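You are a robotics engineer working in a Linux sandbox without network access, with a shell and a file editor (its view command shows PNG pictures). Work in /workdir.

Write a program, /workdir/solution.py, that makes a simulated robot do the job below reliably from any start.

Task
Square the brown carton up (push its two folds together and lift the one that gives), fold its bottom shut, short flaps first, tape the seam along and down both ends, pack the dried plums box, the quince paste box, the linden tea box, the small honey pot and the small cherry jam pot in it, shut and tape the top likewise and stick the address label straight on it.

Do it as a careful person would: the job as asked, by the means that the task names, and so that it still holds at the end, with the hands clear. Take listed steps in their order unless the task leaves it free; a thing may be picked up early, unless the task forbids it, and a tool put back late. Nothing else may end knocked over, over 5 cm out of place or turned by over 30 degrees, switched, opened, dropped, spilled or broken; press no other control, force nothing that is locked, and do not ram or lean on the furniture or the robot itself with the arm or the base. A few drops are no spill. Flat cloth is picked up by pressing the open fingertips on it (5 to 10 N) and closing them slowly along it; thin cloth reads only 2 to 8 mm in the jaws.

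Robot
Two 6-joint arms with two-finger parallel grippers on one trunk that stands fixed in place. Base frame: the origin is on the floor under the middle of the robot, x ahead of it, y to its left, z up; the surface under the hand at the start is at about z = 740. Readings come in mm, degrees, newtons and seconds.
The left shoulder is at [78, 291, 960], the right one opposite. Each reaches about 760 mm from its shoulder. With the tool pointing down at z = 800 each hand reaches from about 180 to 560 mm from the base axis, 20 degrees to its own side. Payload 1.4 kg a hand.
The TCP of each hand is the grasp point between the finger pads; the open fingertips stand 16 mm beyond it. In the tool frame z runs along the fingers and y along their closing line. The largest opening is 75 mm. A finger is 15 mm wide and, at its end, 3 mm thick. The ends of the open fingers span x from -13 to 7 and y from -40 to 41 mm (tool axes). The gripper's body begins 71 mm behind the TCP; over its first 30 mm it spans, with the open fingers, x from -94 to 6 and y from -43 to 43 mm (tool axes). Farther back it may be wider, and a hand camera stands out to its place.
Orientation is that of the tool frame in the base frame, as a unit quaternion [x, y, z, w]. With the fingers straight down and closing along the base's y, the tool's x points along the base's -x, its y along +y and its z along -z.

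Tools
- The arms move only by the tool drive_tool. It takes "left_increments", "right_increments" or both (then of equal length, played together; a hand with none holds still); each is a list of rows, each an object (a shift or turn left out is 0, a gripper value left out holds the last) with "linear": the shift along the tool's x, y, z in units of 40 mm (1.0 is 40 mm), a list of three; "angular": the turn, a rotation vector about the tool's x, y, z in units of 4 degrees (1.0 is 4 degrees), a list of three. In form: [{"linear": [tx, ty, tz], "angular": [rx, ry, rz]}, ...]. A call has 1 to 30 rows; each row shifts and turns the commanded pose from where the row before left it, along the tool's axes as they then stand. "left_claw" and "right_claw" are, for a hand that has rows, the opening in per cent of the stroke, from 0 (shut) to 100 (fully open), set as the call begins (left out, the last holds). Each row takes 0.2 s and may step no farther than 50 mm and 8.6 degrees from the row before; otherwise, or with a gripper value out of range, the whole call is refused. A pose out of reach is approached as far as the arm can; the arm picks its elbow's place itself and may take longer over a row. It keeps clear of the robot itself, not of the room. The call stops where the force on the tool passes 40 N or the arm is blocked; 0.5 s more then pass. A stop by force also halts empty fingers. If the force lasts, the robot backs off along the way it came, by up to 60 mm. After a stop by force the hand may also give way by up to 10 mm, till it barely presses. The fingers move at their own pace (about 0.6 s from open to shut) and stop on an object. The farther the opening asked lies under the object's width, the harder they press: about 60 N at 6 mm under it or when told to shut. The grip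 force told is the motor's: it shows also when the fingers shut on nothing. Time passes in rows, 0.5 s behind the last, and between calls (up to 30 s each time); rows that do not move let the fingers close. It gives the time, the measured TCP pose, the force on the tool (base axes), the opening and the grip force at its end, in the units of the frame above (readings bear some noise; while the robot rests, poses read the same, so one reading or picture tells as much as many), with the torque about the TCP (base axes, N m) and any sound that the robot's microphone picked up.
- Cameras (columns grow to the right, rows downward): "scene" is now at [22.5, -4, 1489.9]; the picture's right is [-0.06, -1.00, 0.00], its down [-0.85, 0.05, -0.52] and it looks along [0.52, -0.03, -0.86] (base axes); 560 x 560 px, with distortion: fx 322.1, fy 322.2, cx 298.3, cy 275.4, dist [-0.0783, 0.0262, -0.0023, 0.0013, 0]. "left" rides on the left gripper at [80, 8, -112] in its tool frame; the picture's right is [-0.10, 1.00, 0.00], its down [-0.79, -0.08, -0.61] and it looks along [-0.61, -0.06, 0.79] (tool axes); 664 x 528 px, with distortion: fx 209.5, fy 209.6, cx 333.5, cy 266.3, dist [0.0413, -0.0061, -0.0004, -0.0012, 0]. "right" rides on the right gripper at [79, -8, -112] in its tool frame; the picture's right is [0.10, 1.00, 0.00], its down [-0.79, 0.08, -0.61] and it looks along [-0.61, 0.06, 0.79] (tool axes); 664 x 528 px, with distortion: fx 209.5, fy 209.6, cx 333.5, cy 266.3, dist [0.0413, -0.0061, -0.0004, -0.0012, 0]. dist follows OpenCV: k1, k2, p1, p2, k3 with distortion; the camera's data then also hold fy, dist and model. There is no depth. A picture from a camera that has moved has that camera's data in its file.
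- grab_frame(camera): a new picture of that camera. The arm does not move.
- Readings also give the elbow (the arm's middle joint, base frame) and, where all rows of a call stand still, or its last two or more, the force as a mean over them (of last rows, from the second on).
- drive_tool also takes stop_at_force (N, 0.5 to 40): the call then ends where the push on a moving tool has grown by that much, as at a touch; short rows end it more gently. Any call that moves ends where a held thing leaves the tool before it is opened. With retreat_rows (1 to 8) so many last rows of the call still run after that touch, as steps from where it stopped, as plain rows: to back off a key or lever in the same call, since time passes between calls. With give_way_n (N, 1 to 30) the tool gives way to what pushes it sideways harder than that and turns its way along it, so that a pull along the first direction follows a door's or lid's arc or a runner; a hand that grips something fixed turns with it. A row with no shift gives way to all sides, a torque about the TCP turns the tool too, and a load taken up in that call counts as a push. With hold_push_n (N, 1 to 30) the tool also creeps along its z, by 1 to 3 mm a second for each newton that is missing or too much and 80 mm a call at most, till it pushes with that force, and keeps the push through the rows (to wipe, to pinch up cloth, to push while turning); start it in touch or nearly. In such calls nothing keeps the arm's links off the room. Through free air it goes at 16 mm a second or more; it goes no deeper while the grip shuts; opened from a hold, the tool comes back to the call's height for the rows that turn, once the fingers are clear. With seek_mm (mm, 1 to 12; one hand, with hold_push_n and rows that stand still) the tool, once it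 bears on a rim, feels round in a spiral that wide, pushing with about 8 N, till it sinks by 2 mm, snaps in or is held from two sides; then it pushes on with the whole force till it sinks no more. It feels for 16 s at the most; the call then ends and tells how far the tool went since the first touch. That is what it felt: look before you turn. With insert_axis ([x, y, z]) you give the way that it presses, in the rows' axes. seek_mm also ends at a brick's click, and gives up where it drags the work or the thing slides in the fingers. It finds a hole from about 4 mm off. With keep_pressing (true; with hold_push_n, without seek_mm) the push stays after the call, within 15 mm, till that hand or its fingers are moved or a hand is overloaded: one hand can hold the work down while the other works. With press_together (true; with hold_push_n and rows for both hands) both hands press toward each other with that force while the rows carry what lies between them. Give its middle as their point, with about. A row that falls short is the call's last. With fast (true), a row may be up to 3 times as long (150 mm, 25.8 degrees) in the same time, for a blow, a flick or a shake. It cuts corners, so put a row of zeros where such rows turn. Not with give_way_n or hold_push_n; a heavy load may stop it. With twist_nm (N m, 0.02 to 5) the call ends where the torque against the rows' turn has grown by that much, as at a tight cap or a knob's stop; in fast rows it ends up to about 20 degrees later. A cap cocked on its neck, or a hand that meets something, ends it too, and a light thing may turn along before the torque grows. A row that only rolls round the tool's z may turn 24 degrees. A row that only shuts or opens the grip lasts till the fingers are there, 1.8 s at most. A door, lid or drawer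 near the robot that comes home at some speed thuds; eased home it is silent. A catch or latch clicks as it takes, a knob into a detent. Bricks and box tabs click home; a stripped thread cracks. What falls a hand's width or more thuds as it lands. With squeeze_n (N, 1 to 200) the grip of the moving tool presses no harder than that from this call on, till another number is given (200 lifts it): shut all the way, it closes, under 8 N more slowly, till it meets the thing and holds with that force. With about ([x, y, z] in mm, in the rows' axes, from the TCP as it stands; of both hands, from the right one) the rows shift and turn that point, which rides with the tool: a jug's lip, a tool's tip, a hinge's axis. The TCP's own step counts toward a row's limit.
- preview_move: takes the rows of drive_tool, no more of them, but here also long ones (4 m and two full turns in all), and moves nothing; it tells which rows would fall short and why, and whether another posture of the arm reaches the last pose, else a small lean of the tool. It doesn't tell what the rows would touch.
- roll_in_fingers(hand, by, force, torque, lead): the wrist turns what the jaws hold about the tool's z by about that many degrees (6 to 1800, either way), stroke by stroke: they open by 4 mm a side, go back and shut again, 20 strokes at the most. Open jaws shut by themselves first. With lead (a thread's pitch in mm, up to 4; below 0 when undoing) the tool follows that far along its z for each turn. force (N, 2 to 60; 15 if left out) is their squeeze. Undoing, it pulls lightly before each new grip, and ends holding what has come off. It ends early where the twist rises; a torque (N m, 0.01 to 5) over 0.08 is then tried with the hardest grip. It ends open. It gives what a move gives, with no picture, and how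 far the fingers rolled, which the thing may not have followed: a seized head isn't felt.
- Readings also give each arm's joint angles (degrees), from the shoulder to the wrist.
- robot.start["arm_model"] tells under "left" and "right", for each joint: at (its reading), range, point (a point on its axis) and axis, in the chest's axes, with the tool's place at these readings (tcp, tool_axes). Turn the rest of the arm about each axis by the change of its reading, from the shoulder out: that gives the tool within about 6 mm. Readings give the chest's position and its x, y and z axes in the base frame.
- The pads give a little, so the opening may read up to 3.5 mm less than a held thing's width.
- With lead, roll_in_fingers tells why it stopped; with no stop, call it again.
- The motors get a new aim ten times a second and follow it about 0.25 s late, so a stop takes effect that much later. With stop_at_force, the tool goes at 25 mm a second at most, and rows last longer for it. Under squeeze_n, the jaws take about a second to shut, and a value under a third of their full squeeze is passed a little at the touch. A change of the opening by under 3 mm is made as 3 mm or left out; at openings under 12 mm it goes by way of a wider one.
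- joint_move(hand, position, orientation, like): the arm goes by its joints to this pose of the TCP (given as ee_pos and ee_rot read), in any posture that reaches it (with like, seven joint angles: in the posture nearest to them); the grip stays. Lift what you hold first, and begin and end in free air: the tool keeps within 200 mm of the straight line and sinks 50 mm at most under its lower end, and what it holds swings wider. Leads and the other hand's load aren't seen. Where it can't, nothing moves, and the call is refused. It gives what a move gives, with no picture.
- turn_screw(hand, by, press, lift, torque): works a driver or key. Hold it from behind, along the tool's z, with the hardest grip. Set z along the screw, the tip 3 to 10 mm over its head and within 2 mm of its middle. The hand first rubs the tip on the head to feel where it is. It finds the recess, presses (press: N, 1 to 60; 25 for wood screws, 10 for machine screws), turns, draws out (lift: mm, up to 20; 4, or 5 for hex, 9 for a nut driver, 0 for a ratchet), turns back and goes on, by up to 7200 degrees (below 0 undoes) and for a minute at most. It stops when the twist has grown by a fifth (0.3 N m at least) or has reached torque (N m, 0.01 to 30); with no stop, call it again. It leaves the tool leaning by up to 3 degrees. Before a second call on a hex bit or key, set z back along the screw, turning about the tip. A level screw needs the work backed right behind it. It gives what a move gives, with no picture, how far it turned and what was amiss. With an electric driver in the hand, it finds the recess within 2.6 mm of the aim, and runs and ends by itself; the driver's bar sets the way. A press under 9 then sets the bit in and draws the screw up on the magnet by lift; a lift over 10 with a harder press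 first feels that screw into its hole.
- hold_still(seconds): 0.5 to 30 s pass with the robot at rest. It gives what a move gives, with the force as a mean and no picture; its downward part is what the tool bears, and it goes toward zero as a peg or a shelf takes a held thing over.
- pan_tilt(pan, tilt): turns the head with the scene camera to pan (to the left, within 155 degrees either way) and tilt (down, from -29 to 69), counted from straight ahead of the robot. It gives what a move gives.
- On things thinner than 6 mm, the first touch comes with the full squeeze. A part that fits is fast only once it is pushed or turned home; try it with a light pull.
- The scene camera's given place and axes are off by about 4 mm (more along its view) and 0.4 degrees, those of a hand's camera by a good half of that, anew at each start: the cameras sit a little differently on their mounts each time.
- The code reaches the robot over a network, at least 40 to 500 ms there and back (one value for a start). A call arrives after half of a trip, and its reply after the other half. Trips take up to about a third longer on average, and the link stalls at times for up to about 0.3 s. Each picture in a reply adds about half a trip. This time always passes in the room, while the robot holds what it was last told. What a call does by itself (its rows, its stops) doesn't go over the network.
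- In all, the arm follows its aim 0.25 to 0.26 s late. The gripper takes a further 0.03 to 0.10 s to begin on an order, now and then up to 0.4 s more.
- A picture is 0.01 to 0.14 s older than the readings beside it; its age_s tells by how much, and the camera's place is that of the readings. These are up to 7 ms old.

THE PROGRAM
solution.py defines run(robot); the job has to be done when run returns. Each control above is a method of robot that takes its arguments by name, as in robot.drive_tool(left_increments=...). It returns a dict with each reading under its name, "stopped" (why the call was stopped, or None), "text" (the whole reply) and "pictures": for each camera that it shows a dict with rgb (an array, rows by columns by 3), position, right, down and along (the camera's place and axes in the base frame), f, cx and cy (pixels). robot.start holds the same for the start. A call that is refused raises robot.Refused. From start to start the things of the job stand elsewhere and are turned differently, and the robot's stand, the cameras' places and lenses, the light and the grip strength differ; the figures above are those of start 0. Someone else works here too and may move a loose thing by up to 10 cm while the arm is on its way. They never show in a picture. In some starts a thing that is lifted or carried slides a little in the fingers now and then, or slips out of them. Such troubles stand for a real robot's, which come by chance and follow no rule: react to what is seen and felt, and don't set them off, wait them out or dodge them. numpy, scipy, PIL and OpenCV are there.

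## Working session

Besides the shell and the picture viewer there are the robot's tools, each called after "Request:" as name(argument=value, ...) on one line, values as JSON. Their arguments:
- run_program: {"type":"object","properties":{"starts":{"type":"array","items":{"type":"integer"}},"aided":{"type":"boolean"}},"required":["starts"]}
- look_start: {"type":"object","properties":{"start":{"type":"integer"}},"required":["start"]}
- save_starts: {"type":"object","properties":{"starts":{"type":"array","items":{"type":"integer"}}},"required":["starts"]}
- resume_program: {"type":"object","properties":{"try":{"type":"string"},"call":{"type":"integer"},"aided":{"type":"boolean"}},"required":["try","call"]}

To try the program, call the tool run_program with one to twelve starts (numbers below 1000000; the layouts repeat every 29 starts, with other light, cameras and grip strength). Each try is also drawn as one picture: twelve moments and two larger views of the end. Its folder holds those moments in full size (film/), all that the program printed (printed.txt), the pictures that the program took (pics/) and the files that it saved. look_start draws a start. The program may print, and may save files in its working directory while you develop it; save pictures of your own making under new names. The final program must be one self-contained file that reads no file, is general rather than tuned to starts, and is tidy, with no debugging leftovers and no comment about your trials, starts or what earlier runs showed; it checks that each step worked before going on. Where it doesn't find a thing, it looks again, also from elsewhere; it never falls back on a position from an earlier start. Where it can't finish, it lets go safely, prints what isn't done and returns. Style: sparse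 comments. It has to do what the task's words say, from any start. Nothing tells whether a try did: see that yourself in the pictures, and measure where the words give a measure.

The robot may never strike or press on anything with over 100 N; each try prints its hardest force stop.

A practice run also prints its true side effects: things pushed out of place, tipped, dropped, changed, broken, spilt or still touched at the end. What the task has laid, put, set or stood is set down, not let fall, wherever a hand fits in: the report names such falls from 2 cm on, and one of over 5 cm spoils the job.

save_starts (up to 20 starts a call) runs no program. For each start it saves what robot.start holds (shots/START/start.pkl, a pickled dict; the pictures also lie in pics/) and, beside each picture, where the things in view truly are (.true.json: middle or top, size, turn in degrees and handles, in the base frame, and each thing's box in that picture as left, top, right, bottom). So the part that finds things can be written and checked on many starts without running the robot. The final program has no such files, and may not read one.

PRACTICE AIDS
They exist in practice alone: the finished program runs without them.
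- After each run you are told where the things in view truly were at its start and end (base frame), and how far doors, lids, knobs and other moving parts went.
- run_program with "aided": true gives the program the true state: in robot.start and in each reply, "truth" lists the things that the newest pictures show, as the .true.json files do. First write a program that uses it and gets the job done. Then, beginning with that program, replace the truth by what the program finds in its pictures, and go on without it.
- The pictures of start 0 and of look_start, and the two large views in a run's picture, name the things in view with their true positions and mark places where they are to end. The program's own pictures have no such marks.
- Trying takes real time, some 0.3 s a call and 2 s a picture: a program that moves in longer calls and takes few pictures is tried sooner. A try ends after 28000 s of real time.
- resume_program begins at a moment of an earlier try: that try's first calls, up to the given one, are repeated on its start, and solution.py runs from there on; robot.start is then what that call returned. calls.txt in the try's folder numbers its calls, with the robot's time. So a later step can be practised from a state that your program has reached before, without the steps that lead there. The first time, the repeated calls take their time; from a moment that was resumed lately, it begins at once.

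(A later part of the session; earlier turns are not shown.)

```bash
cd /workdir && ls && wc -l src/*.py dev/*.py
```

```text
dev
pics
runs
shots
solution.py
src
start0
   290 src/a_core.py
   172 src/b_motion.py
   124 src/c_stroke.py
   221 src/d_view.py
   178 src/e_eyes.py
    71 dev/calfit.py
    17 dev/calmodel.py
    43 dev/calmodel2.py
    11 dev/cam.py
    33 dev/dry.py
    61 dev/ds.py
    37 dev/kin.py
     6 dev/lay.py
    37 dev/layouts.py
    41 dev/lib0.py
    16 dev/mont.py
    13 dev/ov.py
    18 dev/psearch.py
     7 dev/q.py
     7 dev/q2.py
   381 dev/rig.py
   143 dev/rig0.py
    20 dev/s1.py
    18 dev/s2.py
    17 dev/s3.py
    98 dev/steps.py
    12 dev/summ.py
     8 dev/ts2.py
    28 dev/tsearch.py
    16 dev/view.py
     5 dev/vs2.py
    35 dev/vsearch.py
  2184 total
```

```bash
cd /workdir && cat src/a_core.py src/b_motion.py
```

```text
import itertools

import cv2
import numpy as np
from scipy import ndimage
from scipy.spatial.transform import Rotation, Slerp

TABLE = 740.0
X, Y, Z = np.eye(3)
SIDES = ('left', 'right')
SIGN = {'left': 1, 'right': -1}
JOINTS = [0, 1, 3, 4, 5, 6]
STIFFNESS = np.array([80., 80, 80, 10, 10, 10])          # N m per radian
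UPPER_ARM, FOREARM, HAND_LINK, ELBOW_KINK = 264., 252.2, 74., 13.76
WRIST = np.array([-44., 0, -166.3])                      # where the last two joint axes meet, in the tool frame
DEADBAND = np.array([.22, .9, .72, .7, .8, .58])         # degrees that friction holds a joint back
MOST_BIAS = np.array([2., 2.5, 2.5, 7, 7, 6])
LINK_BALLS = 17


class Trouble(Exception):
    pass


# ---------------------------------------------------------------- geometry

def unit(v):
    return np.asarray(v, float) / np.linalg.norm(v)


def turn(axis, degrees):
    x, y, z = unit(axis)
    c, s = np.cos(np.radians(degrees)), np.sin(np.radians(degrees))
    k = 1 - c
    return np.array([[c + x * x * k, x * y * k - z * s, x * z * k + y * s],
                     [x * y * k + z * s, c + y * y * k, y * z * k - x * s],
                     [x * z * k - y * s, y * z * k + x * s, c + z * z * k]])


def frame(place=(0, 0, 0), axes=np.eye(3)):
    pose = np.eye(4)
    pose[:3, :3], pose[:3, 3] = axes, place
    return pose


def apply(pose, points):
    return np.asarray(points, float) @ pose[:3, :3].T + pose[:3, 3]


def inverse(pose):
    return frame(-pose[:3, :3].T @ pose[:3, 3], pose[:3, :3].T)


def swing(point, axis, degrees):
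    axes = turn(axis, degrees)
    return frame(point - axes @ np.asarray(point, float), axes)


def nudge(pose, step):
    """The pose shifted by step[:3] mm and turned in place by step[3:] degrees, in base axes."""
    return frame(pose[:3, 3] + step[:3], cv2.Rodrigues(np.radians(step[3:]))[0] @ pose[:3, :3])


def gap(a, b):
    """The step that nudges pose a to pose b."""
    spin = Rotation.from_matrix(b[:3, :3] @ a[:3, :3].T).as_rotvec(degrees=True)
    return np.r_[b[:3, 3] - a[:3, 3], spin]


def pointing(along, closing):
    """Tool axes with the fingers along one direction, closing along another."""
    z = unit(along)
    y = unit(closing - z * (z @ closing))
    return np.c_[np.cross(y, z), y, z]


def line(a, b, mm=10., degrees=None):
    step = gap(a, b)
    count = max(1, np.linalg.norm(step[:3]) / mm, np.linalg.norm(step[3:]) / (degrees or min(7, mm / 3)))
    return [nudge(a, step * t) for t in np.linspace(0, 1, int(np.ceil(count)) + 1)[1:]]


def route(poses, mm=10., degrees=None):
    return [p for a, b in zip(poses, poses[1:]) for p in line(a, b, mm, degrees)]


def wrap(degrees, period=360.):
    return (degrees + period / 2) % period - period / 2


def heading(v):
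    return np.degrees(np.arctan2(v[1], v[0]))


def level(degrees):
    return np.array([np.cos(np.radians(degrees)), np.sin(np.radians(degrees)), 0])


DOWN = pointing(-Z, Y)


# ---------------------------------------------------------------- arms

class Arm:
    """One arm. Poses and joint angles are true ones unless they are called read or sent."""

    def __init__(self, start, side):
        model = start['arm_model'][side]
        chest = frame(start['chest position'], Rotation.from_matrix(np.array(start['chest axes']).T).as_matrix())
        self.side = side
        self.zero = np.array(model['at'])[JOINTS]
        self.limits = np.array(model['range'])[JOINTS] + [2, -2]
        self.limits[2, 0] = 22
        self.points = apply(chest, np.array(model['point'])[JOINTS])
        self.axes = np.array([unit(chest[:3, :3] @ a) for a in np.array(model['axis'])[JOINTS]])
        self.tool = chest @ frame(model['tcp'], Rotation.from_matrix(np.array(model['tool_axes']).T).as_matrix())
        self.offset, self.base, self.busy = np.zeros(6), np.eye(4), False      # offset and base are the calibration
        self.weight, self.middle, self.load = 0., np.zeros(3), np.zeros((0, 4))      # what is held, in the tool frame
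        self.read(start)
        self.lens = inverse(self.read_pose) @ camera_pose(start['pictures'][side])
        self.reset()

    def read(self, reply):
        self.read_pose = frame(reply[self.side + '_ee_pos'], Rotation.from_quat(reply[self.side + '_ee_rot']).as_matrix())
        self.read_q = np.array(reply[self.side + '_joint angles'])[JOINTS]
        self.width = reply[self.side + '_gripper_width']

    def reset(self):
        self.sent, self.sent_q = self.read_pose, self.read_q
        self.aim, self.rub, self.lead, self.bias = self.q, np.zeros(6), np.zeros(6), np.zeros(6)
        self.anchored = False

    @property
    def q(self):
        return self.read_q + self.slack(self.read_q)

    @property
    def pose(self):
        return self.forward(self.q) @ inverse(self.nominal(self.read_q)) @ self.read_pose

    @property
    def goal(self):
        return self.forward(self.aim)

    def links(self, q):
        """Tool pose, joint places and joint axes for one or many sets of joint angles."""
        angles = np.radians(np.asarray(q) - self.zero)
        pose = np.broadcast_to(self.base, (*angles.shape[:-1], 4, 4)).copy()
        axes, place, points, directions = pose[..., :3, :3], pose[..., :3, 3], [], []
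        for point, axis, angle in zip(self.points, self.axes, np.moveaxis(angles, -1, 0)):
            points.append(axes @ point + place)
            directions.append(axes @ axis)
            cross, angle = np.cross(np.eye(3), axis), angle[..., None, None]
            axes[:] = axes @ (np.eye(3) + np.sin(angle) * cross + (1 - np.cos(angle)) * (cross @ cross))
            place[:] = points[-1] - axes @ point
        return pose @ self.tool, np.stack(points, -2), np.stack(directions, -2)

    def forward(self, q):
        return self.links(q)[0]

    def nominal(self, q):
        return inverse(self.base) @ self.forward(q)

    def slack(self, q):
        """How far the joints truly stand from their readings: their offsets, and the play and flex under the hand's weight."""
        pose, points, directions = self.links(q)
        middle = pose[..., None, :3, 3] + pose[..., None, :3, :3] @ [-35, 0, -120]
        torque = (np.cross(middle - points, -Z * .012) * directions).sum(-1)
        return self.offset + .18 * np.tanh(5 * torque) + 1.5 * torque / STIFFNESS

    def balls(self, q):
        """The room that hand, load and arm take, for each row of joint angles."""
        poses, points, directions = self.links(np.reshape(q, (-1, 6)))
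        hand = np.vstack([hand_balls(self.width), self.load])
        centres = hand[:, :3] @ poses[:, :3, :3].transpose(0, 2, 1) + poses[:, None, :3, 3]
        wrist = poses[:, :3, 3] + poses[:, :3, :3] @ WRIST
        shoulder, elbow, knuckle = points[:, 1], points[:, 2], points[:, 3]
        side = directions[:, 1] * np.sign(np.cross(Z, wrist - points[:, 0])[:, None] @ directions[:, 1, :, None])[:, 0]
        kink = elbow + (knuckle - elbow) * .056 + np.cross(knuckle - elbow, side) * .231
        motor = np.cross(wrist - knuckle, side) / HAND_LINK * 60
        bones = ((shoulder - Z * 40, elbow, 7), (kink, knuckle, 7), (knuckle + motor * .35, wrist + motor, 3))
        centres = np.concatenate([*[np.linspace(a, b, n, axis=1) for a, b, n in bones], centres], 1)
        radii = np.r_[np.repeat([42., 38, 35], [7, 7, 3]), hand[:, 3]]
        return np.concatenate([centres, np.broadcast_to(radii[:, None], (len(poses), len(radii), 1))], -1)

    def jacobian(self, q, point=(0, 0, 0)):
        pose, points, directions = self.links(q)
        point = apply(pose, point)
        return pose, np.vstack([np.cross(directions, point - points).T, directions.T])

    def joints(self, poses):
        """Joint angles for many poses, and how many degrees each pose is from the nearest limit."""
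        poses = inverse(self.base) @ np.asarray(poses)
        axes = poses[..., :3, :3]
        wrist = poses[..., :3, 3] + axes @ WRIST - self.points[0] * [1, 1, 0]
        pan = np.arctan2(wrist[..., 1], wrist[..., 0])
        out = np.stack([np.cos(pan), np.sin(pan), 0 * pan], -1)
        side = np.cross(Z, out)
        along = axes[..., 2]
        dip = np.arctan2(-along[..., 2], (along * out).sum(-1))
        reach = np.hypot(wrist[..., 0], wrist[..., 1]) - 20 - HAND_LINK * np.cos(dip)
        rise = wrist[..., 2] - self.points[1, 2] + HAND_LINK * np.sin(dip)
        span = np.hypot(reach, rise)
        bend = np.arccos(np.clip((span ** 2 - UPPER_ARM ** 2 - FOREARM ** 2) / (2 * UPPER_ARM * FOREARM), -1, 1))
        shoulder = np.arctan2(reach, rise) - np.arctan2(FOREARM * np.sin(bend), UPPER_ARM + FOREARM * np.cos(bend))
        below = -out * np.sin(dip)[..., None] - Z * np.cos(dip)[..., None]
        roll = np.arctan2(-(below * axes[..., 1]).sum(-1), (below * axes[..., 0]).sum(-1))
        sway = np.arcsin(np.clip((along * side).sum(-1), -1, 1))
        mirror = -SIGN[self.side]
        q = np.degrees(np.stack([pan * mirror, shoulder, bend, dip - shoulder - bend, -sway * mirror, roll * mirror], -1))
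        q = wrap(q + [0, 0, ELBOW_KINK, 90 - ELBOW_KINK, 90, 0])
        read = q - self.offset
        return q, np.minimum(read - self.limits[:, 0], self.limits[:, 1] - read).min(-1)

    def solve(self, poses):
        """Joint angles for a pose or a path, or None where any of it is out of reach."""
        q, room = self.joints(poses)
        return q if room.min() >= 0 else None

    def give(self, q, force, point=(0, 0, 0)):
        """How far the command has to lead the joints to exert a force (and a torque, in N mm) at a point of the tool."""
        return np.degrees(self.jacobian(q, point)[1][:len(force)].T @ force / 1000 / STIFFNESS)

    def correct(self, point=None, normal=None, gain=.7):
        """Adds the joints' error to the command, except for what a surface that the point bears on accounts for."""
        error = self.aim - self.q
        if normal is not None:
            lever = normal @ self.jacobian(self.q, point)[1][:3]
            error = error - lever / STIFFNESS * (lever @ error) / (lever @ (lever / STIFFNESS))
        self.bias = np.clip(self.bias + gain * error, -MOST_BIAS, MOST_BIAS)

    def rows(self, path, leads):
        """Rows for a joint path; the command runs ahead of each joint by its friction."""
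        rows = []
        for q, lead in zip(path, leads):
            self.rub = np.clip(self.rub + (q - self.aim) / .15, -1, 1)
            self.aim, self.lead = q, lead
            if self.weight:
                lead = lead + self.give(q, Z * self.weight, self.middle)
            low, high = (self.limits + [-1.5, 1.5]).T
            self.sent_q = np.clip(q - self.slack(q) + lead + self.bias + self.rub * (DEADBAND + .15 * np.abs(lead)), low, high)
            steps = []
            for pose in line(self.sent, self.nominal(self.sent_q), 48, 8.4):
                step = gap(self.sent, pose).reshape(2, 3) @ self.sent[:3, :3]
                steps.append({'linear': (step[0] / 40).tolist(), 'angular': (step[1] / 4).tolist()})
                self.sent = pose
            rows.append(steps)
        return rows


def camera_pose(picture):
    axes = np.c_[picture['right'], picture['down'], picture['along']]
    return frame(picture['position'], Rotation.from_matrix(axes).as_matrix())


# ---------------------------------------------------------------- room taken by the arms

def chain(a, b, radius, count):
    return np.c_[np.linspace(a, b, count), np.broadcast_to(radius, count)]


def hand_balls(width):
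    """The hand as balls (x, y, z, radius) in the tool frame."""
    parts = [chain([-44, 0, -105], [-44, 0, -185], 32, 4),
             chain([0, 0, -125], [70, 0, -122], 10, 5), chain([83, 0, -118], [83, 0, -118], 24, 1)]
    for y in (-30, -10, 10, 30):
        parts.append(chain([-7, y, -78], [-81, y, -78], 15, 5))
    for z, back, thick in ((13, -9, 3), (4, -14, 6), (-7, -23, 9), (-20, -35, 12), (-36, -57, 17), (-54, -94, 23)):
        r = thick / 2
        for side in (-1, 1):
            y = side * (width / 2 + r)
            parts.append(chain([6 - r, y, z], [back + r, y, z], r, 3 + (z < -30) + (z < -50)))
    return np.vstack(parts)


def box_distance(balls, pose, half):
    reach = np.abs((balls[..., :3] - pose[:3, 3]) @ pose[:3, :3]) - half
    return np.linalg.norm(np.maximum(reach, 0), axis=-1) + np.minimum(reach.max(-1), 0) - balls[..., 3]


def ball_distance(a, b):
    between = np.linalg.norm(a[..., :, None, :3] - b[..., None, :, :3], axis=-1) - a[..., :, None, 3] - b[..., None, :, 3]
    return between.min((-1, -2))


def block(pose, size):
    return pose, np.asarray(size, float) / 2


BODY = [block(frame([31, 0, 872]), [208, 830, 40]), block(frame([-37, 0, 1200]), [90, 90, 700])]
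from a_core import *


# ---------------------------------------------------------------- moving

class Mover:
    """Both arms, and the blocks that free moves keep clear of."""

    def __init__(self, robot):
        self.robot, self.reply = robot, robot.start
        self.arms = {side: Arm(robot.start, side) for side in SIDES}
        self.left, self.right = self.arms['left'], self.arms['right']
        self.blocks = {'table': [block(frame([650, 0, TABLE - 50]), [800, 2000, 100])]}
        self.dice = np.random.default_rng(0)

    def take(self, reply):
        self.reply = reply
        for arm in self.arms.values():
            arm.read(reply)
        return reply

    def other(self, arm):
        return self.right if arm is self.left else self.left

    def self_room(self, arm, q):
        """The robot keeps clear of itself by its readings."""
        balls = arm.balls(q - arm.offset)
        balls[..., :3] = apply(inverse(arm.base), balls[..., :3])
        body = np.min([box_distance(balls[:, 10:], *b).min(-1) for b in BODY], 0)
        return np.minimum(body - 31, ball_distance(balls[:, LINK_BALLS:], balls[:, :5]) - 15)

    def room(self, arm, q, margin=20, ignore=(), alone=False):
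        """For each row of joint angles, the clearance in mm beyond the margins."""
        balls = arm.balls(q)
        room = [self.self_room(arm, q)]
        if not alone:
            other = self.other(arm)
            room.append(ball_distance(balls, other.balls(other.aim)) - 35)
        for name, blocks in self.blocks.items():
            if name not in ignore:
                room += [box_distance(balls, *b).min(-1) - margin for b in blocks]
        return np.min(room, 0)

    def drive(self, paths, leads=None, rest=2, **options):
        """Plays joint paths, one for each arm that moves; False if a force stopped them."""
        count = max(map(len, paths.values())) + rest
        saved = {arm: dict(vars(arm)) for arm in paths}
        steps = {}
        for arm, path in paths.items():
            lead = (leads or {}).get(arm, [arm.lead])
            steps[arm] = arm.rows(padded(path, count), padded(lead, count))
        rows = {arm: [] for arm in paths}
        for i in range(count):
            longest = max(len(s[i]) for s in steps.values())
            for arm in paths:
                rows[arm] += steps[arm][i] + [{}] * (longest - len(steps[arm][i]))
        count = len(rows[arm])
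        for i, part in enumerate(np.array_split(np.arange(count), -(-count // 30))):
            call = {arm.side + '_increments': [rows[arm][k] for k in part] for arm in paths}
            verdict = self.robot.preview_move(**call)['text']
            if 'fall short' in verdict:
                for arm in paths:
                    vars(arm).update(saved[arm])
                    if i:
                        arm.read(self.reply)
                        arm.reset()
                        self.anchor(arm)
                raise Trouble(verdict)
            reply = self.take(self.robot.drive_tool(**call, **options))
            if reply['stopped']:
                for arm in self.arms.values():
                    arm.reset()
                return False
        return True

    def anchor(self, arm):
        """Makes the robot's commanded pose known again; for a hand in free air."""
        arm.sent = arm.nominal(arm.sent_q)
        spin = Rotation.from_matrix(arm.sent[:3, :3]).as_quat()
        self.take(self.robot.joint_move(hand=arm.side, position=arm.sent[:3, 3].tolist(), orientation=spin.tolist()))
        arm.anchored = True

    def push(self, *moves, **options):
        """Each move is (arm, poses) or (arm, poses, forces that the tool is to exert along them)."""
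        paths, leads = {}, {}
        for arm, poses, *forces in moves:
            paths[arm] = arm.solve(poses)
            if paths[arm] is None:
                raise Trouble('the %s hand cannot reach along its path' % arm.side)
            forces = np.asarray(forces[0] if forces else np.zeros(3), float)
            forces = np.broadcast_to(forces, (len(poses), forces.shape[-1]))
            leads[arm] = [arm.give(q, force) for q, force in zip(paths[arm], forces)]
        return self.drive(paths, leads, **options)

    def follow(self, arm, poses, forces=np.zeros(3), point=None, normals=None, step=3):
        """Like push, but a few rows at a time, correcting as it goes."""
        forces = np.broadcast_to(forces, (len(poses), np.shape(forces)[-1]))
        for i in range(0, len(poses), step):
            last = min(i + step, len(poses)) - 1
            if not self.push((arm, poses[i:i + step], forces[i:i + step]), rest=0):
                return False
            arm.correct(point, None if normals is None else normals[last])
        return True

    def slide(self, arm, *poses, mm=12, **options):
        return self.push((arm, route([arm.goal, *poses], mm)), **options)

    def travel(self, arm, pose, margin=20, ignore=(), pace=6):
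        """A free move around the known blocks."""
        goal = arm.solve(pose) if np.ndim(pose) == 2 else np.array(pose, float)
        if goal is None:
            raise Trouble('the %s hand cannot reach a pose' % arm.side)
        ends = np.minimum(self.room(arm, [arm.aim, goal], margin, ignore), 0)

        def free(a, b):
            path = joint_line(a, b, 2.5)
            near = np.linalg.norm(arm.forward(path)[:, None, :3, 3] - arm.forward([arm.aim, goal])[:, :3, 3], axis=-1)
            return (self.room(arm, path, margin, ignore) >= np.minimum(ends - 2 + near / 5, 0).min(-1)).all()

        for stops in self.detours(arm, goal, free):
            arm.bias = np.zeros(6)
            path = np.vstack([joint_line(a, b, pace) for a, b in zip(stops, stops[1:])])
            if not self.drive({arm: path}, {arm: [np.zeros(6)]}):
                raise Trouble('the %s hand met something on its way' % arm.side)
            if not arm.anchored:
                self.anchor(arm)
            return
        raise Trouble('no free way for the %s hand' % arm.side)

    def detours(self, arm, goal, free):
        start = arm.aim
        if free(start, goal):
            yield [start, goal]
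        spread = self.dice.normal(size=(500, 6)) * [14, 18, 20, 22, 15, 20] * self.dice.uniform(.3, 2, (500, 1))
        vias = start + (goal - start) * self.dice.uniform(size=(500, 1)) + spread + [0, -10, -8, 0, 0, 0]
        vias = np.clip(vias, *(arm.limits + arm.offset[:, None] + [3, -3]).T)
        vias = vias[self.room(arm, vias) > 0]
        cost = sum(np.linalg.norm((vias - end) * [1.5, 1.5, 1, .7, .5, .3], axis=1) for end in (start, goal))
        outs, ins = [], []
        for via in vias[np.argsort(cost)]:
            leaves, arrives = free(start, via), free(via, goal)
            if leaves and arrives:
                yield [start, via, goal]
            outs += [via] * int(leaves)
            ins += [via] * int(arrives)
        for a, b in itertools.product(outs[:20], ins[:20]):
            if free(a, b):
                yield [start, a, b, goal]

    def grip(self, arm, mm, **options):
        self.take(self.robot.drive_tool(**{arm.side + '_increments': [{}], arm.side + '_claw': mm / .75}, **options))
        return arm.width

    def settle(self, arm, mm=1.5, times=4):
        """Takes out what friction and sag have left of the error, in free air."""
        for _ in range(times):
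            error = arm.aim - arm.q
            if np.linalg.norm(gap(arm.pose, arm.goal) * [1, 1, 1, 1.5, 1.5, 1.5]) < mm:
                return
            off = np.abs(error) > .12
            turned = off & (arm.rub * error < 0)
            arm.bias = arm.bias + error * (off & ~turned) * .9
            arm.rub = np.where(off, np.sign(error), arm.rub)
            self.drive({arm: [arm.aim]}, rest=1)


def padded(rows, count):
    return list(rows) + [rows[-1]] * (count - len(rows))


def joint_line(a, b, degrees):
    return np.linspace(a, b, int(np.abs((b - a) * [1.3, 1.3, 1, .8, .8, .6]).max() / degrees) + 2)[1:]
```

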